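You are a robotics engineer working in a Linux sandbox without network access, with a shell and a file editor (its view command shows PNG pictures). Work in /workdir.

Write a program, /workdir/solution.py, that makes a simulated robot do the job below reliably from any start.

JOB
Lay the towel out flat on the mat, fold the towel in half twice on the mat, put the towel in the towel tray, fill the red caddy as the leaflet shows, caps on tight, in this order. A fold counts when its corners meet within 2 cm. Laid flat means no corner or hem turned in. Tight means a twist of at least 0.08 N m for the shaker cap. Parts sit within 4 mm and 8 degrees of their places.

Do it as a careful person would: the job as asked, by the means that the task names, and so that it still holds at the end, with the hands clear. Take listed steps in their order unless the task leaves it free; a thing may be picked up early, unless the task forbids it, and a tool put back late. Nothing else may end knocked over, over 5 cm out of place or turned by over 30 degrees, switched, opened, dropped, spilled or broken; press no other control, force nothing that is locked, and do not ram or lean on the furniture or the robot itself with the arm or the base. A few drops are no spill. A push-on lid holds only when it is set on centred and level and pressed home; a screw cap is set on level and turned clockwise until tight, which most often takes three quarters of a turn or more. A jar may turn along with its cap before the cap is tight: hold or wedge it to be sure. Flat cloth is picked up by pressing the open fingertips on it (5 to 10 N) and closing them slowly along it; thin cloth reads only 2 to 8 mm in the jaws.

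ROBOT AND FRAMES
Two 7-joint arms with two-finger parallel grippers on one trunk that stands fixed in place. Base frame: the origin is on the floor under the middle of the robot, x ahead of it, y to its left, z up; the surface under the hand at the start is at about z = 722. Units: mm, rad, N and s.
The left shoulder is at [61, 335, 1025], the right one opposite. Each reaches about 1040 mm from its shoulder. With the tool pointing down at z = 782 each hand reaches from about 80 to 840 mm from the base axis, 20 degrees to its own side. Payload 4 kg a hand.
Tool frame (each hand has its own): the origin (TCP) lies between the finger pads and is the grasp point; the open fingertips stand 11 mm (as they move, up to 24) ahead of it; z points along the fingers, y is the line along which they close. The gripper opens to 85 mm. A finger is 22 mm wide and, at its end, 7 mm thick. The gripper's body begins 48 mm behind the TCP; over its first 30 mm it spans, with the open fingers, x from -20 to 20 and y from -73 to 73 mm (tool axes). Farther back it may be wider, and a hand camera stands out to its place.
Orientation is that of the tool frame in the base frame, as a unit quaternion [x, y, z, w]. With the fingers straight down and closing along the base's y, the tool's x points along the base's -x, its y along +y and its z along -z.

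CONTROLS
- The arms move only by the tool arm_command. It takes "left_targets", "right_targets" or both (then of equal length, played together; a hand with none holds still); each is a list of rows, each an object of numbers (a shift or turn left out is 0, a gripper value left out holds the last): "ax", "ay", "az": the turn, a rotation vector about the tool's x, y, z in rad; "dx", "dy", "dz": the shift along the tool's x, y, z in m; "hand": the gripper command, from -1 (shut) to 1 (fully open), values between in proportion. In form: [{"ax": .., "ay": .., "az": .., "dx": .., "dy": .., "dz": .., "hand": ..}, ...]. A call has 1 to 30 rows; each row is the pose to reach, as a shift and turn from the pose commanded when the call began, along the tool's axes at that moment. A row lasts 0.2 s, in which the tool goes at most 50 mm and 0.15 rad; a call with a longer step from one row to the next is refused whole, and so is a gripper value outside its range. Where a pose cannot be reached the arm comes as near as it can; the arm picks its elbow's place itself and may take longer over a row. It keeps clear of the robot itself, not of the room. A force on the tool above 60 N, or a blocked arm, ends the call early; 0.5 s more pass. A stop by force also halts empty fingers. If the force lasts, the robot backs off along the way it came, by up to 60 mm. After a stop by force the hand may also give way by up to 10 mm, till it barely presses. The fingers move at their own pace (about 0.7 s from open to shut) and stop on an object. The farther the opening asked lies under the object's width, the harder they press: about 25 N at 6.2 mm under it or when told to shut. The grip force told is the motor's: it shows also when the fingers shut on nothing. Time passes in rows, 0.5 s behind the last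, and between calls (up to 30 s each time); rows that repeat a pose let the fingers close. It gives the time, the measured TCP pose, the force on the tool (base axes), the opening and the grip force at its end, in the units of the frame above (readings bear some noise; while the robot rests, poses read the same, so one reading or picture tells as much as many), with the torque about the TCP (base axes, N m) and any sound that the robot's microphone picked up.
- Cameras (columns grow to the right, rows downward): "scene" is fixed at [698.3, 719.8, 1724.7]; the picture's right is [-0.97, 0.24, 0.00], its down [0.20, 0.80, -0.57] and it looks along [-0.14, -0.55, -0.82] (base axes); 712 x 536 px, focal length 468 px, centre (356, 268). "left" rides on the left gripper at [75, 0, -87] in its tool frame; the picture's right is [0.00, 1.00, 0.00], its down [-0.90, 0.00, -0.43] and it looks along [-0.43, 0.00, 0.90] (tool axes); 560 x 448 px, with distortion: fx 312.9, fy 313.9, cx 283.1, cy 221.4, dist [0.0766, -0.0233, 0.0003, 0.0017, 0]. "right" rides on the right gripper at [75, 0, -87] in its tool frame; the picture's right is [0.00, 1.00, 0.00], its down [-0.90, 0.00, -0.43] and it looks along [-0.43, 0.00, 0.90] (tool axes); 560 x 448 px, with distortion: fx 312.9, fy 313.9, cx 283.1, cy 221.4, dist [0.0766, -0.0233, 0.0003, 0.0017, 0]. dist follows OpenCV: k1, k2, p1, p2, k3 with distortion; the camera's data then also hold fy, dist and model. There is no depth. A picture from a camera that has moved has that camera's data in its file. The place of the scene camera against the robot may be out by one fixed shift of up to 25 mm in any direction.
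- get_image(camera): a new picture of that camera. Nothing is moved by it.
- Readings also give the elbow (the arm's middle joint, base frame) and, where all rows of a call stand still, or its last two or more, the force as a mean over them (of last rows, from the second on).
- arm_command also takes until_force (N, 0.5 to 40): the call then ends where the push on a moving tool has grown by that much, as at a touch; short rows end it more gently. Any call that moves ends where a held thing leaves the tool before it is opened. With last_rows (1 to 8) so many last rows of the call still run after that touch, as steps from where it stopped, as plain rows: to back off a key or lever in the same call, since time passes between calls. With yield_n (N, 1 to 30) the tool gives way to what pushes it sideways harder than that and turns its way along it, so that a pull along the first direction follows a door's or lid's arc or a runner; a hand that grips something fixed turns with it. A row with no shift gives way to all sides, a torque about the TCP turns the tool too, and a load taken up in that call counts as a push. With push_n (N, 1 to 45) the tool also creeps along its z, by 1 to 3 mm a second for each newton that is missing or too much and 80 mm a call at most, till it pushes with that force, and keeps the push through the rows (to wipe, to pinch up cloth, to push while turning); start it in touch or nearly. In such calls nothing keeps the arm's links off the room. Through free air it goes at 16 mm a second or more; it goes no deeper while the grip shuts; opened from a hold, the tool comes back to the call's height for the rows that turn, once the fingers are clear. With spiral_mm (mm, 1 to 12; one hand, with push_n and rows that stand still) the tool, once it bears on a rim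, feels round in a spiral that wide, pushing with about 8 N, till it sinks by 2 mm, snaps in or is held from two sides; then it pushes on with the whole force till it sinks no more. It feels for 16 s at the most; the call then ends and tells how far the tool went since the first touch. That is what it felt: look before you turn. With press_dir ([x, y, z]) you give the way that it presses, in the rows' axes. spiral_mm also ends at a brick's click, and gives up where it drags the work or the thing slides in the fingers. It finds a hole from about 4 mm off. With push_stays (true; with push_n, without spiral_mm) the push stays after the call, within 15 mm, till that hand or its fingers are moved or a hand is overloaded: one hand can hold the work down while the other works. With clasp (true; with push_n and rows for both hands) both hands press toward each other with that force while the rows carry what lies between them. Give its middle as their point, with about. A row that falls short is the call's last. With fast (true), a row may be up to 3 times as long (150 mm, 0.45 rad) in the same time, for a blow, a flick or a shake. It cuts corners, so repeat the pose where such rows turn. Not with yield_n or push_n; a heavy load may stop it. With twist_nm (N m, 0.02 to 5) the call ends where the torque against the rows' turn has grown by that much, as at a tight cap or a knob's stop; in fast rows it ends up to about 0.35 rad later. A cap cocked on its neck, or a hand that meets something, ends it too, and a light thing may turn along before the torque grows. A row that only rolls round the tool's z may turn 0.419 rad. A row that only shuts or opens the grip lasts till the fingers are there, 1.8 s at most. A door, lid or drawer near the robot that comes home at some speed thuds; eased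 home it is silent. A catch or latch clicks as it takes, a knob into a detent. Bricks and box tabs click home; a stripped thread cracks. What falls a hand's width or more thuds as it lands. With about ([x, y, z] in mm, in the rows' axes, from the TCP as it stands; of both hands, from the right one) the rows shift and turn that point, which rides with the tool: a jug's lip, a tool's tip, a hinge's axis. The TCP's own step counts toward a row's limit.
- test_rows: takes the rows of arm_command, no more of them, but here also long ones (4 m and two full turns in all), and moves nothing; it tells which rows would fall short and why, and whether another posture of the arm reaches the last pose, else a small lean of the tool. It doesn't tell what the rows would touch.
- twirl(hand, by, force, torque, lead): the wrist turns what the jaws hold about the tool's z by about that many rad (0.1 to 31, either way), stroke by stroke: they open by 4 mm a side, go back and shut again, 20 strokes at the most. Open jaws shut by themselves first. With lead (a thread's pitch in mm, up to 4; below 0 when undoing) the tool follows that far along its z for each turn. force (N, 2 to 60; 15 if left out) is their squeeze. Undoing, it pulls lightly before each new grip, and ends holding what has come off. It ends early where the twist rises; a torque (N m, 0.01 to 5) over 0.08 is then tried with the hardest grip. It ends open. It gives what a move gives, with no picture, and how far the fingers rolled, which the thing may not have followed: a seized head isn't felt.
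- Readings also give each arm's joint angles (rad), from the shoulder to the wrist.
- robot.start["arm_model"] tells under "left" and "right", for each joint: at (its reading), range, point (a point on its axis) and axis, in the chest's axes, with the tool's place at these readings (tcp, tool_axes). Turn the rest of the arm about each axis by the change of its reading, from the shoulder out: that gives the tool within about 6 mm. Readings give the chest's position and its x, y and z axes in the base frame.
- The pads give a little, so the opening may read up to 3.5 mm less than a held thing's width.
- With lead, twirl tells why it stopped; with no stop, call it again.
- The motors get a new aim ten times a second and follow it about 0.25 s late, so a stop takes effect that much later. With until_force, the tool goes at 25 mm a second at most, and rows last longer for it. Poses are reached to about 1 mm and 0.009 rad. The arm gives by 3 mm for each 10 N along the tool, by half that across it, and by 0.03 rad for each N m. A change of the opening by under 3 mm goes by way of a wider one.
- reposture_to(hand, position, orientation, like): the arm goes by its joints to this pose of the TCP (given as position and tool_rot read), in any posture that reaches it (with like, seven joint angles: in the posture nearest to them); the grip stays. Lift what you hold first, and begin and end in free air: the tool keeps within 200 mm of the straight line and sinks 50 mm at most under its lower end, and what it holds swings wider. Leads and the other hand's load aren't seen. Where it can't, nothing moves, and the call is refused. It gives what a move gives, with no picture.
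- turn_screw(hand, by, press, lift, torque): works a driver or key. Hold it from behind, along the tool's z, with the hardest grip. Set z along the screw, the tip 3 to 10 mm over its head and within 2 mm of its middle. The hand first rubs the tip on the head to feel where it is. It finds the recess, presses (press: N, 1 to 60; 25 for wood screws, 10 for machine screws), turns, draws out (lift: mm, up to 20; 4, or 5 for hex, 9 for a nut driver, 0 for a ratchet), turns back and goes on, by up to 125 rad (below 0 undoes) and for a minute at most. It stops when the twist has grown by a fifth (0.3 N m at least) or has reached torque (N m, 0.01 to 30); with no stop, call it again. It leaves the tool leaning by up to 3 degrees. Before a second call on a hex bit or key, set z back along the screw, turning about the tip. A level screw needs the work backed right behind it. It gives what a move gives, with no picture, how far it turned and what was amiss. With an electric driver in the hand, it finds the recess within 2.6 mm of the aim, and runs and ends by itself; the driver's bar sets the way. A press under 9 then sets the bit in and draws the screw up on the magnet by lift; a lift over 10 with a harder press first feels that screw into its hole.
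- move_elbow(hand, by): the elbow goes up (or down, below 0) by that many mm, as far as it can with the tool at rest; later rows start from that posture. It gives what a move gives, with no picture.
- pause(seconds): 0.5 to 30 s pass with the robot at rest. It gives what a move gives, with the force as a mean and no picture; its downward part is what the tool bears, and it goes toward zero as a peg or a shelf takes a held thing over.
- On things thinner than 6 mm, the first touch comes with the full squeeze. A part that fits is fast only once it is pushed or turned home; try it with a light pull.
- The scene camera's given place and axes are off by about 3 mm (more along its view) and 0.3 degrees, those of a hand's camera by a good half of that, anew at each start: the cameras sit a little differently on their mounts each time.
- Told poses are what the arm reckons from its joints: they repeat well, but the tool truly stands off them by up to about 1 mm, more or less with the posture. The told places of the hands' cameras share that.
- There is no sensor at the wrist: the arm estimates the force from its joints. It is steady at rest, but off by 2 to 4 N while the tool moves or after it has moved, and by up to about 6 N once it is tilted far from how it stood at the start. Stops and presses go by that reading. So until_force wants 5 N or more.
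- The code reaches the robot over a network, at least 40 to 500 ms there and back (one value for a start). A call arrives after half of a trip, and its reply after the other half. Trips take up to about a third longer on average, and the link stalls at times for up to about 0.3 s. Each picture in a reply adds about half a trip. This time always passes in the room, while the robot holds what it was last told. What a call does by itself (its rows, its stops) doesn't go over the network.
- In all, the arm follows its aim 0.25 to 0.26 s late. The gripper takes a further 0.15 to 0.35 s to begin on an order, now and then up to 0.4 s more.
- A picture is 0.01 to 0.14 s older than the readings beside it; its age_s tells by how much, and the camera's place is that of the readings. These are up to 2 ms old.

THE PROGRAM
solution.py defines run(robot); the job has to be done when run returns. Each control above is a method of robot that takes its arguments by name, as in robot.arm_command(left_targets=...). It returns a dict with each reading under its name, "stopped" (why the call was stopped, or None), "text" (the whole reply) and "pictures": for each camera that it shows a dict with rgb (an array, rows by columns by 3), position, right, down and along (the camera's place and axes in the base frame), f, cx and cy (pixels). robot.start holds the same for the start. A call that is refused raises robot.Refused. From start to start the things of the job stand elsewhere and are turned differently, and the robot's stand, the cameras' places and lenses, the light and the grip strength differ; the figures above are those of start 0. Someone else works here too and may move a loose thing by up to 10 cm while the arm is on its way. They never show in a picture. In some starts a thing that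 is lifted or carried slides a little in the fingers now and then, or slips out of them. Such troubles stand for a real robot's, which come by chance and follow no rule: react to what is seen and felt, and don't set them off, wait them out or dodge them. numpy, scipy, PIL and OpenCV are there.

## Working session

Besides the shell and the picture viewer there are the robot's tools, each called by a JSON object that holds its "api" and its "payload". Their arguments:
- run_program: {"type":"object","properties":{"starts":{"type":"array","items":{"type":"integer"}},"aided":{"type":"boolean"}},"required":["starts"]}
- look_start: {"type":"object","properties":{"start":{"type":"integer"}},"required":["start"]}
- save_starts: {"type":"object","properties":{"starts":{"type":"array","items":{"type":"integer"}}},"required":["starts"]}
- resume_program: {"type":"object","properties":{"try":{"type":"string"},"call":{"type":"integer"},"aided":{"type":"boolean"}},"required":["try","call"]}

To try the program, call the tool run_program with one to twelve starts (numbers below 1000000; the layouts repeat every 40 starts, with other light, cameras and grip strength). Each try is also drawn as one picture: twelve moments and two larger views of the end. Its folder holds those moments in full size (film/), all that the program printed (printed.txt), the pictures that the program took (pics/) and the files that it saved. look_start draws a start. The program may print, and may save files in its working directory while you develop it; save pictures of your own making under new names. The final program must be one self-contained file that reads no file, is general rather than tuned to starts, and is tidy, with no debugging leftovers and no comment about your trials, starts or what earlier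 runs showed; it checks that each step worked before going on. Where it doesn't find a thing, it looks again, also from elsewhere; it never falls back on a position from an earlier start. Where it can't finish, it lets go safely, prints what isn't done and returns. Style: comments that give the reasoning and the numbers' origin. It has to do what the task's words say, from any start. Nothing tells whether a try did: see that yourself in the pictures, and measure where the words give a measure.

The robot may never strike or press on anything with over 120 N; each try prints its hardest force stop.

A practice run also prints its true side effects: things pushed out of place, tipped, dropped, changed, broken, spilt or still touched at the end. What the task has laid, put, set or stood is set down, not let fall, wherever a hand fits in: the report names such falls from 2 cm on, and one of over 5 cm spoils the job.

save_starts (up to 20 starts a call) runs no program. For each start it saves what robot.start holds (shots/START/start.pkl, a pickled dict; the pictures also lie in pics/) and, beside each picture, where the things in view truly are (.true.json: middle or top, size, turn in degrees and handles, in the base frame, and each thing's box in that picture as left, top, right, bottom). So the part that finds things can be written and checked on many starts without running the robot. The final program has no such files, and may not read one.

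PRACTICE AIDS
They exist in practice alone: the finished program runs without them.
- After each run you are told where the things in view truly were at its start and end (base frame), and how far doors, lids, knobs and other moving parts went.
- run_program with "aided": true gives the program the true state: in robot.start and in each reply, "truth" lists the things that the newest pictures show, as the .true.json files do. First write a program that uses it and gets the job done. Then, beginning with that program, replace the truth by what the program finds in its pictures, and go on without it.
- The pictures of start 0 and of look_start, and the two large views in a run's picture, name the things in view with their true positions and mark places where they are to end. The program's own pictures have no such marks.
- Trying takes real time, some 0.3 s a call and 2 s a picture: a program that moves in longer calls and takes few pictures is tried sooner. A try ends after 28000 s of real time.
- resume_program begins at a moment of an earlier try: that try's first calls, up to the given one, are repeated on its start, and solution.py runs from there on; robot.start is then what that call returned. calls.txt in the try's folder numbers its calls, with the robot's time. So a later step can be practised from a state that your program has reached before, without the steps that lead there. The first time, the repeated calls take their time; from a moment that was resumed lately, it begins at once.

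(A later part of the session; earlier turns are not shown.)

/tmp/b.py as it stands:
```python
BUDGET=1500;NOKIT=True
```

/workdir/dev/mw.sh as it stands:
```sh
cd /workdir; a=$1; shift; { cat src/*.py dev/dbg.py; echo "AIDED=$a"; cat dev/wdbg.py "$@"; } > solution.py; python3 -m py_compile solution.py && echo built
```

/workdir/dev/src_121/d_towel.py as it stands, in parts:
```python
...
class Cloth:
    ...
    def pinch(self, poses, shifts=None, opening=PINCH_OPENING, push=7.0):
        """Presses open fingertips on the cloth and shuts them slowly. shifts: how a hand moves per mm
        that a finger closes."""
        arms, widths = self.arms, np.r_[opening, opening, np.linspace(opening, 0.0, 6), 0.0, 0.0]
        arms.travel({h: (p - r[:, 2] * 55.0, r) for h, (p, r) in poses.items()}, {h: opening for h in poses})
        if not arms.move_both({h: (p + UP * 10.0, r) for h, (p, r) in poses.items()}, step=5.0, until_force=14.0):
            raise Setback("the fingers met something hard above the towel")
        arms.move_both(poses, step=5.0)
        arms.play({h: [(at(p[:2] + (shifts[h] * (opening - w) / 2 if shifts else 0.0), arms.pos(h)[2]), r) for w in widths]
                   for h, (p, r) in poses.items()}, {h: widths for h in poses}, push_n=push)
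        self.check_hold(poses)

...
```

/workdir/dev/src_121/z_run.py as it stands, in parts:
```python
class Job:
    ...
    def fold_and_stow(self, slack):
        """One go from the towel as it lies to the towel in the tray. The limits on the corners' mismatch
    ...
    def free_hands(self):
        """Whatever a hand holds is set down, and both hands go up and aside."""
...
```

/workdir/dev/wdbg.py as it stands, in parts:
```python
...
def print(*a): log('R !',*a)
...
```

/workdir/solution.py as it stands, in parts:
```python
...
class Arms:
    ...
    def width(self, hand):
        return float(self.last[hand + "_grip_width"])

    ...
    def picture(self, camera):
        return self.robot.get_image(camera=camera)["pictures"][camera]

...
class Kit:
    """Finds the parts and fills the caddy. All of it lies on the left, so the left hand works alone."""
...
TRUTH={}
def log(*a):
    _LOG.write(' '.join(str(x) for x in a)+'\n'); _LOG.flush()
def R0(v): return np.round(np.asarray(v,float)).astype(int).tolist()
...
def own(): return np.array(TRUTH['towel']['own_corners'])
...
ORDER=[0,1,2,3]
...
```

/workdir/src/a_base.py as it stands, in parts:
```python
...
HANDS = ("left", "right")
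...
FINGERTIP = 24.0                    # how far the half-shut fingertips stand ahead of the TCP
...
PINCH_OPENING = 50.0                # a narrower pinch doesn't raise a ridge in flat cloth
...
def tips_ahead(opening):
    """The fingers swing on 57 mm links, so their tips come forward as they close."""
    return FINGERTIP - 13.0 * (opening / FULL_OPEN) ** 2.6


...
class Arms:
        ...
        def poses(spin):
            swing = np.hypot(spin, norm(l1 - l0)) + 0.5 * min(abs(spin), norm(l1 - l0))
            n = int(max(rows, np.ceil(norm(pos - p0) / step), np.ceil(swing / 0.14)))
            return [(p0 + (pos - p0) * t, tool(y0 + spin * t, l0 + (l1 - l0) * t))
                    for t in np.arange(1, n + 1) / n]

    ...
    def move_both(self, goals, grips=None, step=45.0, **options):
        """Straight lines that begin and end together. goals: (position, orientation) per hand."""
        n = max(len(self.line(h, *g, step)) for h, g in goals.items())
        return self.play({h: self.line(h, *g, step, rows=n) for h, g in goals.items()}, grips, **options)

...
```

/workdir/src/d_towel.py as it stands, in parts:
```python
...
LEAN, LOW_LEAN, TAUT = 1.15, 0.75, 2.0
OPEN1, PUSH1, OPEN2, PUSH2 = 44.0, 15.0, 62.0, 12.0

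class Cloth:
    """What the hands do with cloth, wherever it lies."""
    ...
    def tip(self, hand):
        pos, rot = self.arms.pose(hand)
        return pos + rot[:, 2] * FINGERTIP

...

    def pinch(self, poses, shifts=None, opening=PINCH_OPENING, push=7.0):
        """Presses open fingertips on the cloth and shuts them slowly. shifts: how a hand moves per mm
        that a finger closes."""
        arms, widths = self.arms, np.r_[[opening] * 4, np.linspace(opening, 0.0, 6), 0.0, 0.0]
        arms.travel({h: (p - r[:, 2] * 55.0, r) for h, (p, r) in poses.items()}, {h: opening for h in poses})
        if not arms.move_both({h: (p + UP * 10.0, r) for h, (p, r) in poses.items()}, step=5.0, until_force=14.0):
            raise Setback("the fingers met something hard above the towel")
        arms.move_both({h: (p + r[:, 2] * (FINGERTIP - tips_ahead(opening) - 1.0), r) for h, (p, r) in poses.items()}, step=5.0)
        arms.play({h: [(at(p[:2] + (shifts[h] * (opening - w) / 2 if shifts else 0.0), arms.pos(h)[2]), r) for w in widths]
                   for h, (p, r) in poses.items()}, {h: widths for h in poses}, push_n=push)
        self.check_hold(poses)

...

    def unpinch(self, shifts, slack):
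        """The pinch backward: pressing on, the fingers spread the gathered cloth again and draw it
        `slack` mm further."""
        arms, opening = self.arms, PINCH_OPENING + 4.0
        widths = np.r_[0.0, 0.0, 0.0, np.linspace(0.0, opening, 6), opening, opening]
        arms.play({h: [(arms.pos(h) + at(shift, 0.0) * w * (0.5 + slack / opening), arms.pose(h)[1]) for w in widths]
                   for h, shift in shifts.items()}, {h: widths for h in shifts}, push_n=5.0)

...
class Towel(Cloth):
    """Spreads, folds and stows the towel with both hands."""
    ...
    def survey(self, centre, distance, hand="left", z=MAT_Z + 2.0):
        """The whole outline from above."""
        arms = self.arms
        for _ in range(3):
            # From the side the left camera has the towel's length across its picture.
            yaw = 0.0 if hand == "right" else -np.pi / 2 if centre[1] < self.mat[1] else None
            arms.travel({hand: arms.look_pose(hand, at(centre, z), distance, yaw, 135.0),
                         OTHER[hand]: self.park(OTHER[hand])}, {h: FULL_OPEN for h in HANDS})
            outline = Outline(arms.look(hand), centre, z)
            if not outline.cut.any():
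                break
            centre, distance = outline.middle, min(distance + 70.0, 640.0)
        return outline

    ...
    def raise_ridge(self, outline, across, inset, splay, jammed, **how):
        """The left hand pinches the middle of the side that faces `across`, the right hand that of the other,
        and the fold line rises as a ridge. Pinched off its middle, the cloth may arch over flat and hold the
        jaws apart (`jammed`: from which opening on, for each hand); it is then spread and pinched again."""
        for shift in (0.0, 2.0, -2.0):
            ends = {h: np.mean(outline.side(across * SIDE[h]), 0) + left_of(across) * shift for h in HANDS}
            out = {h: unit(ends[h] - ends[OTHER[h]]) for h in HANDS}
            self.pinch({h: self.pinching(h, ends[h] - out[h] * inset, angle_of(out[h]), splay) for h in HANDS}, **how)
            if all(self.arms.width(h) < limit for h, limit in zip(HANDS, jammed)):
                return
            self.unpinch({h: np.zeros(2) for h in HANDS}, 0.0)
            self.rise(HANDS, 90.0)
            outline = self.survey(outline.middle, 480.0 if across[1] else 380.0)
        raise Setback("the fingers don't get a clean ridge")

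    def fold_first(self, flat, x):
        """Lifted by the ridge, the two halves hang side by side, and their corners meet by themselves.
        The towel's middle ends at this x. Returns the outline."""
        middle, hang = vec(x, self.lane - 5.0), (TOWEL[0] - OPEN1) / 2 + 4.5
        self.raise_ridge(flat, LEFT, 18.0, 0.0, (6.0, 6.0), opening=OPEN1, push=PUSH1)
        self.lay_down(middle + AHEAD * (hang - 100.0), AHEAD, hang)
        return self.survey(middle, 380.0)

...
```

```bash
cd /workdir; python3 - <<'P'
s=open('src/d_towel.py').read()
def rep(a,b):
    global s
    assert s.count(a)==1,(s.count(a),a); s=s.replace(a,b)
rep('''        arms.move_both({h: (p + r[:, 2] * (FINGERTIP - tips_ahead(opening) - 1.0), r) for h, (p, r) in poses.items()}, step=5.0)
''','''        arms.move_both(poses, step=5.0)
''')
rep("np.r_[[opening] * 4, np.linspace","np.r_[[opening] * wait, np.linspace")
rep("opening=PINCH_OPENING, push=7.0):","opening=PINCH_OPENING, push=7.0, wait=2):")
rep("opening=OPEN1, push=PUSH1)","opening=OPEN1, push=PUSH1, wait=7)")
rep("OPEN1, PUSH1, OPEN2, PUSH2 = 44.0, 15.0, 62.0, 12.0","OPEN1, PUSH1, OPEN2, PUSH2 = 44.0, 15.0, 63.0, 9.0")
rep("def unpinch(self, shifts, slack):","def unpinch(self, shifts, slack, opening=PINCH_OPENING + 4.0):")
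rep("arms, opening = self.arms, PINCH_OPENING + 4.0","arms = self.arms")
rep("self.unpinch({h: np.zeros(2) for h in HANDS}, 0.0)",'self.unpinch({h: np.zeros(2) for h in HANDS}, 0.0, how["opening"] + 14.0)')
rep("for shift in (0.0, 2.0, -2.0):","for shift in (0.0, -3.0, 3.0):")
open('src/d_towel.py','w').write(s)
P
for r in runs/121_*; do grep -B4 "^R ! .*\(doesn't hold\|can't reach\|opposite\|too far\)" $r/log.txt | grep -v "  pic" | cut -c1-190 | sed "s/^/${r:14} /"; done
```

```text
32   [718|1705] n6 l [550,153,1220]>[549,154,1220] w1.6 F[0,-1,-3] r [550,-125,1220]>[550,-124,1219] w3.2 F[0,0,0]  
32   [720|1710] n2 l [550,102,1220]>[550,102,1219] w1.6 F[-2,0,-2] r [550,-74,1220]>[550,-75,1221] w3.2 F[1,0,1]  
32   [722|1715] n1 l [550,102,1219]>[550,102,1220] w60.0 F[-2,0,-2]  
32   [724|1720] n6 l [530,294,1120]>[529,294,1120] w60.0 F[0,-1,-3] r [590,14,1430]>[589,13,1430] w3.2 F[1,-1,2]  
32 R ! the hands didn't get to opposite corners
35   [506|925] n1 r [380,-318,796]>[381,-318,796] w49.9 F[0,1,-1]  
35   [507|928] n3 r [381,-318,926]>[380,-319,926] w49.9 F[0,1,0]  
35   [512|937] n19 r [494,1,919]>[494,1,919] w84.7 F[0,2,-2]  
35 R ! the right hand can't reach the towel at [470.  59. 724.]
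35 --
35   [750|1464] n12 l [513,16,1105]>[514,16,1104] w84.7 F[-1,1,-1] r [430,-423,1080]>[431,-422,1080] w85.2 F[0,0,1]  
35 F flat [394, 390, 295, 289] [32, 5] 0.94 0.98 11 err [7, 3, 7, 67]
35 > take_edge Outline [1.0, 0.0]
35 R ! the towel's edge is turned in too far
37 > draw_flat [1.0, 0.0] 194.0
37   [258|497] n21 l [373,27,1178]>[373,26,1179] w2.1 F[1,-3,0] r [373,-163,1178]>[372,-162,1178] w4.8 F[3,3,1]  
37   [260|503] n10 l [373,63,1178]>[373,43,1178] w2.1 F[0,-2,0] r [373,-199,1178]>[374,-179,1179] w0.0 F[2,1,1] {'until_force': 6.0} ['stopped in row 6 (right hand): the held thing left the too
37   [261|508] n4 l [265,41,1148]>[264,41,1148] w2.1 F[1,-1,1] r [265,-177,1148]>[265,-177,1148] w0.0 F[4,1,1]  
37 R ! the right hand doesn't hold the towel
37 --
37   [292|559] n2 l [326,-17,803]>[327,-16,803] w60.0 F[0,-1,2]  
37   [295|562] n9 l [326,-17,758]>[326,-17,758] w60.0 F[0,0,3] {'until_force': 14.0} 
37   [296|565] n3 l [326,-17,748]>[326,-17,748] w60.0 F[2,0,2]  
37   [301|575] n10 l [326,-17,748]>[327,-17,748] w0.0 F[1,-2,7] {'push_n': 7.0} 
37 R ! the left hand doesn't hold the towel
37 --
37   [314|587] n2 l [325,-71,803]>[325,-72,804] w60.4 F[1,-1,1]  
37   [317|588] n10 l [325,-71,758]>[325,-71,758] w60.4 F[1,-1,0] {'until_force': 14.0} 
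37   [318|590] n2 l [325,-71,748]>[325,-71,748] w60.4 F[-1,-1,1]  
37   [322|600] n10 l [325,-71,748]>[326,-72,748] w0.0 F[2,0,9] {'push_n': 7.0} 
37 R ! the left hand doesn't hold the towel
8   [593|1403] n3 l [475,-194,869]>[474,-193,863] w0.4 F[0,-1,-1] r [690,-204,867]>[687,-204,859] w2.8 F[0,1,-1]  
8 < take_edge None
8 > draw_flat [-0.0, -1.0] 211.07
8   [596|1409] n8 l [431,-64,1077]>[430,-64,1078] w0.4 F[0,-2,0] r [643,-75,1076]>[643,-75,1077] w2.8 F[-2,-1,-1]  
8 R ! the left hand doesn't hold the towel
```

```bash
cd /workdir; cat > dev/w3.py <<'P'
def _do_towel(self):
    while _time.time()-_T0<BUDGET:
        try: self.fold_and_stow(0.0); self.stowed=True; log('R STOWED @%d'%(_time.time()-_T0))
        except Setback as s: print(s); self.free_hands()
Job.do_towel=_do_towel
FIRST_LIMIT, SECOND_LIMIT, TRAY_LIMIT = 14.0, 30.0, 40.0
def snap(A,w):
    A.picture('left'); C=own()[ORDER]; t=Cloth(A).tip('left'); D=(C-t).T
    log('R',w,str(R0(D[[0,2]] if w=='hang' else D[:2])).replace(', ',','),'top',round(TRUTH['towel']['top_z']-t[2]),[A.width(h) for h in HANDS])
_pi=Towel.pinch
def _pinch(self,poses,*a,**k):
    _pi(self,poses,*a,**k)
    if k.get('push')==PUSH2: snap(self.arms,'shut')
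    elif k.get('push'): log('R w',[self.arms.width(h) for h in HANDS])
Towel.pinch=_pinch
_sw=Towel.sweep; _K=[99]
def _sweep(self,*a,**k):
    _K[0]+=1
    _sw(self,*a,**k)
    if _K[0] in (2,5): snap(self.arms,{2:'hang',5:'down'}[_K[0]])
Towel.sweep=_sweep
_ld=Towel.lay_down
def _ldw(self,end,way,*a):
    _K[0]=0 if way[1] else 99
    try: return _ld(self,end,way,*a)
    finally: _K[0]=99
Towel.lay_down=_ldw
if NOKIT: Kit.fill=lambda self: None
P
echo "BUDGET=1300;NOKIT=True" > /tmp/b.py; bash dev/mw.sh True /tmp/b.py dev/w3.py; cd /tmp; python3 -c "
import runpy; g=runpy.run_path('/workdir/solution.py'); print('ok')"; cd /workdir; grep -n "def pinch(" -A12 src/d_towel.py; grep -n "def unpinch" -A8 src/d_towel.py
```

```text
built
ok
114:    def pinch(self, poses, shifts=None, opening=PINCH_OPENING, push=7.0, wait=2):
115-        """Presses open fingertips on the cloth and shuts them slowly. shifts: how a hand moves per mm
116-        that a finger closes."""
117-        arms, widths = self.arms, np.r_[[opening] * wait, np.linspace(opening, 0.0, 6), 0.0, 0.0]
118-        arms.travel({h: (p - r[:, 2] * 55.0, r) for h, (p, r) in poses.items()}, {h: opening for h in poses})
119-        if not arms.move_both({h: (p + UP * 10.0, r) for h, (p, r) in poses.items()}, step=5.0, until_force=14.0):
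120-            raise Setback("the fingers met something hard above the towel")
121-        arms.move_both(poses, step=5.0)
122-        arms.play({h: [(at(p[:2] + (shifts[h] * (opening - w) / 2 if shifts else 0.0), arms.pos(h)[2]), r) for w in widths]
123-                   for h, (p, r) in poses.items()}, {h: widths for h in poses}, push_n=push)
124-        self.check_hold(poses)
125-
126-    def scoop(self, hand, xy, inside, yaw, band, gap, drop, push):
150:    def unpinch(self, shifts, slack, opening=PINCH_OPENING + 4.0):
151-        """The pinch backward: pressing on, the fingers spread the gathered cloth again and draw it
152-        `slack` mm further."""
153-        arms = self.arms
154-        widths = np.r_[0.0, 0.0, 0.0, np.linspace(0.0, opening, 6), opening, opening]
155-        arms.play({h: [(arms.pos(h) + at(shift, 0.0) * w * (0.5 + slack / opening), arms.pose(h)[1]) for w in widths]
156-                   for h, shift in shifts.items()}, {h: widths for h in shifts}, push_n=5.0)
157-
158-    def rise(self, hands, by):
```

```bash
cd /workdir; cat src/g_kit.py
```

```text
# How far above its foot each part is gripped: as high as its straight wall allows, so that the
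# fingers stay above the pocket.
GRIP_HEIGHT = {TAPE: 0.0, ABSORBER: 41.0, EYEWASH: 41.0, BAG_ROLL: 50.0, GLOVES: 44.0, TUBE: 46.0,
               SHAKER_CAP: 0.0, DUST_CAP: 0.0}
CAP_RIM = 65.0          # how far above its bottle's foot a tight cap begins
PAD = 11.0              # the grip point lies this far behind the fingertips
CARRY_Z = TABLE_Z + 112.0   # a carried part's lowest point clears the capped bottles by 2 cm
ROOM = 7.0              # the open fingers stand this far off each side of a part


def stands(rot):
    """Whether a part at this orientation stands on one of its ends."""
    return abs(rot[2, 2]) > 0.7


# A part in the hand: its centre in the tool frame, its width, and its and the tool's pose when it was taken.
Held = collections.namedtuple("Held", "part offset width pose rot")


class Kit:
    """Finds the parts and fills the caddy. All of it lies on the left, so the left hand works alone."""

    def __init__(self, arms, mat):
        self.arms, self.mat, self.kin = arms, mat, arms.kin["left"]
        self.caddy = None
        self.loose = {}         # part: (centre, orientation)
        self.filled, self.tight = [], []
        self.held = None        # a Held while the hand has a part
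        self.towel = np.zeros((0, 2))   # points on the towel while it lies on the mat
        self.low, self.high = mat + (-290.0, -MAT_SIZE[1] / 2), mat + (320.0, 620.0)

    # Looking.

    def past_mat(self, xy):
        """How far a place lies outside the mat; below 0 inside."""
        return np.max(np.abs(xy[..., :2] - self.mat) - MAT_SIZE / 2, axis=-1)

    def floor(self, xy):
        """The height of what a part rests on at these places."""
        z = np.where(self.past_mat(xy) < 0.0, MAT_Z, TABLE_Z)
        if self.caddy is not None:
            local = (xy[..., :2] - self.caddy[0][:2]) @ self.caddy[1][:2, :2]
            for low, high, top in BLOCKS[::-1]:
                z = np.where(np.all((local > low) & (local < high), -1), self.caddy[0][2] + top, z)
        return z

    def scan(self):
        """Pictures all over the left of the table show the caddy and every part not yet in it. Where
        one is missing, it may be hidden, so as many again are taken from other places."""
        arms, views = self.arms, []
        wanted = [p for p in PARTS if p not in self.filled]
        for rows, aside in (((440.0, 130.0), 0.0), ((-30.0, 300.0), 0.5)):
            for spot in [(x, y) for k, y in enumerate(rows) for x in (-170.0, 20.0, 200.0)[::(-1) ** k]]:
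                point = at(self.mat + spot, MAT_Z)
                yaw = angle_of(point - self.kin.shoulder) + aside
                arms.travel({"left": arms.look_pose("left", point, 450.0, yaw)}, {"left": FULL_OPEN})
                views.append(arms.look("left"))
            caddy = find_caddy(views, self.filled)
            self.caddy = caddy or self.caddy
            self.loose = self.find_parts(views, wanted, grid(self.low, self.high, 5.0))
            if caddy and len(self.loose) == len(wanted):
                break
        if self.caddy is None:
            raise Setback("the caddy isn't in view")

    def find_parts(self, views, wanted, places):
        """The surest finds come first and claim their ground, since a bottle's label alone looks like a cap."""
        found = {}
        taken = [(self.seat(p)[0], p.radius) for p in self.filled]
        for upright, least in ((True, 0.55), (False, 0.5), (True, 0.3)):
            while True:
                free = places
                for centre, radius in taken:
                    free = free[np.linalg.norm(free - centre[:2], axis=1) > radius + 8.0]
                finds = sorted(((*p.search(views, free, self.floor(free), upright), p) for p in wanted if p not in found),
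                               key=lambda find: -find[0])
                finds = [find for find in finds if find[0] > least]
                clash = False
                for _, centre, rot, part in finds:
                    if any(norm((centre - c)[:2]) < r + 7.0 for c, r in taken):
                        clash = True
                    else:
                        found[part] = (centre, rot)
                        taken.append((centre, part.radius))
                if not clash:
                    break
        return found

    def overhead(self, point, distance, rot, rows=(90.0, 200.0)):
        """The TCP's place from which the camera, at this orientation of the tool, sees a point as
        nearly from above as these picture rows allow."""
        place, axes, focal, middle = self.arms.mount["left"]
        down = axes @ rot.T @ -UP
        row = np.clip(middle + focal * down[1] / max(down[2], 0.1), *rows)
        return point - rot @ (place + unit(axes[2] + axes[1] * (row - middle) / focal) * distance)

    def calibrate(self):
        """The camera sits 1 to 4 mm off its told place, which is more than the pockets forgive."""
        arms, views = self.arms, []
        middle = self.caddy[0] + UP * CADDY_TOP
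        for side, distance, row in ((-1.45, 270.0, 130.0), (0.0, 190.0, 130.0), (0.0, 290.0, 210.0), (1.45, 270.0, 130.0)):
            rot = tool(angle_of(middle - self.kin.shoulder) + side)
            pos = self.overhead(middle, distance, rot, (row, row))
            if self.kin.reaches(pos, rot):
                arms.travel({"left": (pos, rot)}, {"left": FULL_OPEN})
                views.append(View(arms.picture("left")))
        pose = find_caddy(views[:1], self.filled) or self.caddy
        pose, share, error = fit_caddy(views, pose, self.filled, calibrate=True)
        if share < 0.75 or len(views) < 3:
            return False
        self.caddy, arms.camera_error["left"] = pose, error
        return True

    def look_at_caddy(self, rot):
        """Fits the caddy anew, also with a part in the hand. Returns how far it has moved."""
        arms, before = self.arms, self.caddy
        for distance in (290.0, 430.0):
            pos = self.overhead(before[0] + UP * CADDY_TOP, distance, rot, (100.0, 110.0))
            arms.travel({"left": (pos, rot) if self.kin.reaches(pos, rot) else arms.look_pose("left", before[0], distance, row=100.0)})
            view = arms.look("left")
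            view.last_row = 195.0 if self.held else view.last_row
            pose, share, _ = fit_caddy([view], before, self.filled)
            pose = pose if share > 0.6 else find_caddy([view], self.filled)
            if pose:
                self.caddy = pose
                return norm(pose[0] - before[0]) + 100.0 * norm(rotvec_of(pose[1] @ before[1].T))
        raise Setback("the caddy isn't where it was")

    def seated(self, part):
        """Whether a picture from above shows a part in its place. That it is all the way down has been felt."""
        arms, (centre, rot) = self.arms, self.seat(part)
        arms.travel({"left": arms.look_pose("left", centre, 240.0)}, {"left": FULL_OPEN})
        centres = centre + np.c_[grid((-3.0, -3.0), (3.1, 3.1), 1.5), np.zeros(25)]
        return part.likeness([arms.look("left")], centres, rot).max() > 0.3

    def seat(self, part):
        """Centre and orientation of a part in its place in the caddy."""
        pos, rot = self.caddy
        if part in BOTTLE_OF:
            local = at(PLACES[BOTTLE_OF[part]], CADDY_FLOOR + CAP_RIM + part.height / 2)
        else:
            local = at(PLACES[part], CADDY_FLOOR + part.height / 2)
        return pos + rot @ local, rot

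    # Planning.

    def obstacles(self, but=()):
        """Points on the caddy and the parts."""
        poses = {**self.loose, **{p: self.seat(p) for p in self.filled}}
        clouds = [centre + part.vertices @ rot.T for part, (centre, rot) in poses.items() if part not in but]
        clouds += [centre + part.points[::2] @ rot.T for part, (centre, rot) in poses.items() if part not in but]
        tops = [np.c_[g, np.full(len(g), z)] for low, high, z in BLOCKS for g in [grid(low, np.add(high, 0.1), 6.0)]]
        clouds += [np.c_[self.towel[::2], np.full(len(self.towel[::2]), MAT_Z + 3.0)]] * (len(but) > 0)
        return np.vstack(clouds + [self.caddy[0] + np.vstack(tops) @ self.caddy[1].T])

    def holds_of(self, part, centre, rot, leans, points):
        """The ways to hold a part that rests at this pose, as (cost, lean, width, TCP, orientation). The fingers
        close level and across the part, and may lean about that line."""
        upright = stands(rot)
        if not upright:
            yaws = angle_of(rot[:, 2]) + vec(0.0, np.pi)
        elif part.box:
            yaws = angle_of(rot[:, 1]) + np.arange(4) * np.pi / 2
        else:
            yaws = np.arange(24) * np.pi / 12 + angle_of(self.caddy[1][:, 0])
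        floor = centre[2] + (part.vertices @ rot[2]).min()
        holds = []
        for lean, yaw in itertools.product(leans, yaws):
            now = tool(yaw, heading(yaw) * lean)
            width = np.ptp(part.vertices @ rot.T @ now[:, 1])
            point = centre + rot[:, 2] * (max(GRIP_HEIGHT[part], 0.0 if upright else part.height / 2) - part.height / 2)
            # The lower corner of a fingertip, 22 mm wide, stays 2.5 mm above the table.
            point[2] = max(point[2], floor + 2.5 + PAD * np.cos(lean) + 11.0 * abs(np.sin(lean)))
            pos = point - now[:, 2] * (tips_ahead(width) - PAD)
            if self.kin.reaches(pos, now, 0.15) and self.kin.reaches(pos + UP * 115.0, now, 0.15):
                gap = hand_clearance(pos, now, width + 2 * ROOM, points)
                aside = abs(wrap(yaw - angle_of(centre - self.kin.shoulder)))
                if gap > 1.0 and aside < 2.4:
                    holds.append((3.0 * abs(lean) + 0.2 * aside ** 2 + 0.25 * max(14.0 - gap, 0.0) + 0.1 * width,
                                  lean, width, pos, now))
        return sorted(holds, key=lambda hold: hold[0])

    def plan(self, part, goal, leans):
        """The best pair of a hold where the part is and one at the goal that are the same hold of the
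        part: (TCP, orientation) of the first and the orientation of the second. None if there is none."""
        centre, rot = self.loose[part]
        points = self.obstacles([part, BOTTLE_OF.get(part)] if goal[0][2] > TABLE_Z + 60.0 else [part])
        # Standing a part up, or tipping it over, swings the hand by a right angle.
        swings = [0.0] if stands(rot) == stands(goal[1]) else [-np.pi / 2, np.pi / 2]
        ends = functools.cache(lambda lean: self.holds_of(part, *goal, [lean], points) if -0.61 < lean < 1.2 else [])
        pairs = [(cost + end_cost, pos, now, end)
                 for cost, lean, width, pos, now in self.holds_of(part, centre, rot, leans, self.obstacles([part]))
                 for swing in swings for end_cost, _, end_width, _, end in ends(lean + swing)
                 if abs(end_width - width) < 5.0 and goal[1][:, 2] @ end @ now.T @ rot[:, 2] > 0.95]
        return min(pairs, key=lambda pair: pair[0])[1:] if pairs else None

    def free_spots(self, part, least_y):
        """Places on level ground with room for the fingers all round, the handiest first."""
        spots = grid((self.low[0] + 55.0, least_y), self.high - 80.0, 15.0)
        spots = spots[np.abs(self.past_mat(spots)) > part.radius + 14.0]
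        points = np.vstack([self.obstacles([part])[::3, :2], self.towel])
        gaps = np.array([np.linalg.norm(points - spot, axis=1).min() for spot in spots]) - part.radius
        reach = np.linalg.norm(spots - self.kin.shoulder[:2], axis=1)
        cost = 6.0 * np.maximum(75.0 - gaps, 0.0) + np.abs(reach - 560.0) + 0.3 * np.linalg.norm(spots - self.loose[part][0][:2], axis=1)
        return [spots[i] for i in np.argsort(cost) if gaps[i] > 25.0][:12]

    # Handling.

    def sight(self, part, rot, distance=220.0):
        """Looks at a loose part from above and notes its pose."""
        arms, (centre, turned) = self.arms, self.loose[part]
        pos = self.overhead(centre, distance, rot)
        arms.travel({"left": (pos, rot) if self.kin.reaches(pos, rot) else arms.look_pose("left", centre, distance)}, {"left": FULL_OPEN})
        view = arms.look("left")
        places = grid(centre[:2] - 16.0, centre[:2] + 16.1, 4.0)
        fits = [(centre, turned, 0.0)]
        for upright in (stands(turned), not stands(turned)):
            likeness, found, now = part.search([view], places, self.floor(centre), upright)
            starts = [(found, now) if likeness > 0.25 else (centre, turned)]
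            if likeness > 0.25 and not upright:
                # Which end of a lying bottle is its neck shows only in its outline. A cap's is taken as it was.
                flips = [np.pi * (now[:, 2] @ turned[:, 2] < 0.0)] if part in BOTTLE_OF else [0.0, np.pi]
                starts = [(found + now[:, 2] * d, turn(UP * flip) @ now) for d in (-5.0, 0.0, 5.0) for flip in flips]
            fits += [part.refine([view], *start) for start in starts]
            found, now, share = max(fits, key=lambda fit: fit[2])
            if share > 0.75:
                break
        if share < 0.55:
            raise Setback("the %s isn't where it was" % part.name)
        if part in BOTTLE_OF and stands(now):
            now = turn([np.pi * self.upside_down(part, view, found), 0.0, 0.0])
        self.loose[part] = (found, now)

    @staticmethod
    def upside_down(cap, view, centre):
        """Whether a cap shows its inside, which lies in shade and is darker than its rim."""
        def light(radius):
            ring = [at(heading(a) * radius, cap.height / 2) for a in np.arange(24) * np.pi / 12]
            u, v = np.round(view.project(centre + ring)).astype(int).T
            return np.median(view.rgb[np.clip(v, 0, view.height - 1), np.clip(u, 0, view.width - 1)].max(1))
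        return light(0.25 * cap.radius) < 0.75 * max(light(share * cap.radius) for share in (0.75, 0.85, 0.93))

    def pick(self, part, pos, rot):
        """Takes a part with the tool at this pose and lifts it."""
        arms = self.arms
        centre, turned = self.loose[part]
        width = np.ptp(part.vertices @ turned.T @ rot[:, 1])
        above = pos + UP * max(centre[2] + (part.vertices @ turned[2]).max() + 45.0 - pos[2], 60.0)
        arms.travel({"left": (at(pos, max(above[2], TABLE_Z + 125.0)), rot)})
        # Someone may have moved it meanwhile.
        if part.likeness([arms.look("left")], centre[None], turned)[0] < 0.2:
            raise Setback("the %s has moved" % part.name)
        arms.move("left", above, grip=width + 2 * ROOM)
        if not arms.move("left", pos, step=6.0, until_force=9.0):
            arms.move("left", above + UP * 30.0)
            raise Setback("the fingers met something beside the %s" % part.name)
        arms.grip("left", 0.0)
        if not -5.0 < arms.width("left") - width < 2.5:
            self.let_go(width)
            raise Setback("the fingers missed the %s" % part.name)
        pos, rot = arms.pose("left")
        # The closing fingers have pushed it to their middle.
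        self.held = Held(part, rot.T @ (centre - pos) * (1.0, 0.0, 1.0), width, self.loose.pop(part), rot)
        self.carry(at(pos, pos[2] + CARRY_Z - TABLE_Z), rot)

    def check_grip(self):
        if self.arms.width("left") < self.held.width - 6.0:
            part, self.held = self.held.part, None
            raise Setback("the %s slipped out of the fingers" % part.name)

    def carry(self, pos, rot):
        """Through free air with a part. A call also ends early where the part leaves the fingers."""
        if not self.arms.move("left", pos, rot):
            self.check_grip()
            self.arms.travel({"left": (pos, rot)})
        self.arms.settle_posture("left")
        self.check_grip()

    def let_go(self, width):
        arms = self.arms
        arms.grip("left", width + 9.0)
        arms.move("left", at(arms.pos("left"), max(arms.pos("left")[2] + 45.0, TABLE_Z + 125.0)))
        self.held = None

    def above(self, centre):
        """How far the held part's centre is above this one, by the hand's pose."""
        pos, rot = self.arms.pose("left")
        return (pos + rot @ self.held.offset - centre)[2]

    def lower(self, centre, rot, clear):
        """Brings the held part over `centre` and lowers it from `clear` mm above till it bears."""
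        pos = centre - rot @ self.held.offset
        self.carry(pos + UP * max(CARRY_Z - centre[2] + self.held.part.height / 2, clear), rot)
        if self.arms.move("left", pos + UP * clear, rot, step=5.0, until_force=12.0):
            self.arms.move("left", pos - UP * 5.0, step=2.5, until_force=6.0)
        self.check_grip()

    def press(self, force, **options):
        pose = self.arms.pose("left")
        self.arms.play({"left": [pose] * 8}, push_n=force, press_dir=(pose[1].T @ -UP).tolist(), **options)
        self.check_grip()

    def set_down(self, pose, rot):
        """The way down begins high enough for a part that has slid in the fingers."""
        held = self.held
        self.lower(pose[0], rot, 22.0)
        self.let_go(held.width)
        self.loose[held.part] = pose

    def set_aside(self, part, least_y):
        """Stands a part upright on a free spot. Where the hand can't do that in one swing, the part is
        laid down with its top away from the shoulder, which suits the next swing."""
        self.sight(part, tool(angle_of(self.loose[part][0] - self.kin.shoulder)))
        turned = self.loose[part][1]
        rests = [turn([0.0, 0.0, np.pi / 2])] * int(turned[2, 2] > -0.7)
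        if turned[2, 2] < 0.7:
            rests.append(turn([0.0, np.pi / 2, 0.0]) if stands(turned) else turn(-UP * angle_of(turned[:, 2])) @ turned)
        for rest, spot in itertools.product(rests, self.free_spots(part, least_y)):
            rest = turn(UP * angle_of(spot - self.kin.shoulder[:2])) @ rest
            goal = (at(spot, self.floor(spot) - (part.vertices @ rest[2]).min()), rest)
            plan = self.plan(part, goal, np.arange(-0.4, 1.11, 0.1))
            if plan:
                self.pick(part, *plan[:2])
                return self.set_down(goal, plan[2])
        raise Setback("the hand can't take the %s where it is" % part.name)

    def fetch(self, part, leans):
        """Takes a part for its place and returns the tool's orientation there. One that isn't upright,
        leans on the mat's edge or is too far for that hold is first stood on a better spot."""
        def plan():
            centre, rot = self.loose[part]
            ready = rot[2, 2] > 0.7 and abs(self.past_mat(centre)) > part.radius + 5.0
            return self.plan(part, self.seat(part), leans) if ready else None
        for _ in range(5):
            way = plan()
            if way:
                self.sight(part, way[1])
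                way = plan()
            if way:
                self.pick(part, *way[:2])
                return way[2]
            self.set_aside(part, self.mat[1] - 60.0)
        raise Setback("the hand can't bring the %s to its place" % part.name)

    def recover(self):
        """After a setback: a part still held goes back to where it was taken, and the hand rises."""
        arms = self.arms
        if self.held:
            self.carry(at(arms.pos("left"), max(arms.pos("left")[2], CARRY_Z + 50.0)), arms.pose("left")[1])
            self.set_down(self.held.pose, self.held.rot)
        arms.move("left", at(arms.pos("left"), max(arms.pos("left")[2], CARRY_Z + 30.0)))

    # Filling.

    def insert(self, part, rot, attempt):
        """Whether the held part has gone down into its pocket. On the rim it stands 14 mm or more too
        high. A push slides it off the rim's chamfer; the spiral comes last, since it drags the caddy."""
        centre = self.seat(part)[0]
        self.lower(centre, rot, 40.0)
        if self.above(centre) > 4.0:
            self.press(10.0)
        if self.above(centre) > 9.0 and attempt:
            self.press(10.0, spiral_mm=4.0)
        return self.above(centre) < 9.0

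    def set_on(self, cap, rot, attempt):
        """Whether the held cap has gone over its bottle's neck. On top of the neck it stands 10 mm too
        high, and on the start of the thread 4.5 mm."""
        centre = self.seat(cap)[0]
        self.arms.heard = ""
        self.lower(centre, rot, 24.0)
        self.press(10.0)
        if self.above(centre) > 6.5:
            self.press(10.0, spiral_mm=3.0 + attempt)
        return self.above(centre) < 7.0

    def place(self, part):
        """One part from the table to its place, checked by touch and then by eye."""
        rot = self.fetch(part, [0.0] if part in BOTTLE_OF else np.arange(-0.4, 0.41, 0.1))
        for attempt in range(2):
            self.look_at_caddy(rot)
            if (self.set_on if part in BOTTLE_OF else self.insert)(part, rot, attempt):
                break
            self.carry(self.arms.pos("left") + UP * 60.0, self.arms.pose("left")[1])
        else:   # most likely it has slid in the fingers, and a new grip cures that
            raise Setback("the %s doesn't go into its place" % part.name)
        self.let_go(self.held.width)
        self.filled.append(part)
        self.look_at_caddy(self.arms.pose("left")[1])
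        if not self.seated(part):
            self.filled.remove(part)
            raise Setback("the %s doesn't sit in its place" % part.name)

    def feel_top(self, cap, force=None):
        """Sets the shut fingertips on a cap and presses with that force, if any. Returns how far its
        top is above where it belongs."""
        arms, centre = self.arms, self.seat(cap)[0]
        pos = centre + UP * (cap.height / 2 + FINGERTIP)
        arms.travel({"left": (pos + UP * 35.0, tool(angle_of(centre - self.kin.shoulder)))}, {"left": 0.0})
        arms.grip("left", 0.0)
        touched = not arms.move("left", pos - UP * 6.0, step=3.0, until_force=6.0)
        if touched and force:
            arms.play({"left": [arms.pose("left")] * 10}, push_n=force)
        proud = arms.pos("left")[2] - pos[2]
        arms.move("left", pos + UP * 60.0)
        if not touched:
            raise Setback("the fingers don't feel the %s" % cap.name)
        return proud

    def screw(self, cap):
        """The thread takes 1.5 turns, and the twist reading is too noisy to show its end. So the cap gets
        2.4 turns, the last ones pressed down with about 17 N. That wedges the bottle, which then turns
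        along only at some 0.2 N m, well over the 0.08 that are asked."""
        arms, centre, width, stroke = self.arms, self.seat(cap)[0], 2 * cap.radius, 1.9
        pos = centre + UP * (tips_ahead(width) - cap.height / 2 + 5.0)
        rot = tool(angle_of(centre - self.kin.shoulder) + stroke / 2)
        arms.travel({"left": (pos + UP * 40.0, rot)}, {"left": width + 2 * ROOM})
        if not arms.move("left", pos, step=5.0, until_force=9.0):
            raise Setback("the fingers met something beside the %s" % cap.name)
        for sink in (4.0,) * 5 + (7.0,) * 3:    # the arm gives 3 mm for each 10 N
            arms.move("left", pos, rot)
            arms.grip("left", 0.0)
            if abs(arms.width("left") - width) > 4.0:
                self.let_go(width)
                raise Setback("the fingers missed the %s" % cap.name)
            arms.play({"left": [(pos - UP * sink, rot @ turn(UP * angle)) for angle in np.r_[0.0, np.linspace(0.0, stroke, 7)]]},
                      twist_nm=0.6)
            arms.grip("left", width + 9.0)
        self.let_go(width)

    def tighten(self, cap):
        """A screwed cap has sunk by 4.5 mm. The dust cap snaps at 10 to 25 N, which the pads may not pass on."""
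        if cap is SHAKER_CAP:
            self.screw(cap)
        proud = self.feel_top(cap, 38.0 if cap is DUST_CAP else None)
        if proud > 2.5 or (cap is DUST_CAP and "snap" not in self.arms.heard):
            raise Setback("the %s isn't tight" % cap.name)
        self.tight.append(cap)

    def persist(self, part, step, attempts=5):
        """Does a step with a part, after each setback anew from a fresh look. Returns whether it worked."""
        for attempt in range(attempts):
            try:
                if attempt or part not in [*self.loose, *self.filled]:
                    self.recover()
                    self.scan()
                if part not in [*self.loose, *self.filled]:
                    raise Setback("the %s isn't in view" % part.name)
                step(part)
                return True
            except Setback as setback:
                print(setback)
        return False

    def fill(self):
        """The parts in the leaflet's order. A second pass takes up what has failed or has come out again."""
        self.towel, self.loose = np.zeros((0, 2)), {}
        for _ in range(2):
            for part in PARTS:
                if part not in self.filled and BOTTLE_OF.get(part, part) in self.filled + [part]:
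                    self.persist(part, self.place)
                if part in BOTTLE_OF and part in self.filled and part not in self.tight:
                    self.persist(part, self.tighten, 3)
            self.recover()
            self.look_at_caddy(tool(angle_of(self.caddy[0] - self.kin.shoulder)))
            capped = [BOTTLE_OF.get(part) for part in self.filled]
            self.filled = [part for part in self.filled if part in capped or self.seated(part)]
            self.tight = [cap for cap in self.tight if cap in self.filled]
            if not self.undone():
                break

    def undone(self):
        return (["the %s isn't in its place" % part.name for part in PARTS if part not in self.filled]
                + ["the %s isn't tight" % cap.name for cap in BOTTLE_OF if cap in self.filled and cap not in self.tight])

    # Making room for the towel.

    def in_the_way(self):
        """The parts that the towel or the hands could knock over: along the lane and beside the towel."""
        return [part for part, (centre, _) in self.loose.items() if centre[1] - part.radius < self.mat[1] + 120.0
                or np.linalg.norm(self.towel - centre[:2], axis=1).min() < part.radius + 18.0]

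    def clear(self, towel):
        """Sets aside what is in the way, but for parts so near the towel that the fingers would take it
        along. Returns whether all parts are known to be out of the way."""
        self.towel = towel.points
        for part in self.in_the_way():
            if part in self.loose and cv2.pointPolygonTest(self.towel.astype(np.float32), tuple(self.loose[part][0][:2].tolist()),
                                                           True) < -part.radius - 4.0:
                self.persist(part, lambda part: self.set_aside(part, self.mat[1] + 230.0))
        return len(self.loose) == len(PARTS) and not self.in_the_way()
```

```bash
cd /workdir; sed -i 's/centre\[1\] - part.radius < self.mat\[1\] + 120.0/centre[1] - part.radius < self.mat[1] + 135.0/' src/g_kit.py; bash dev/mw.sh True /tmp/b.py dev/w3.py
```

```text
built
```

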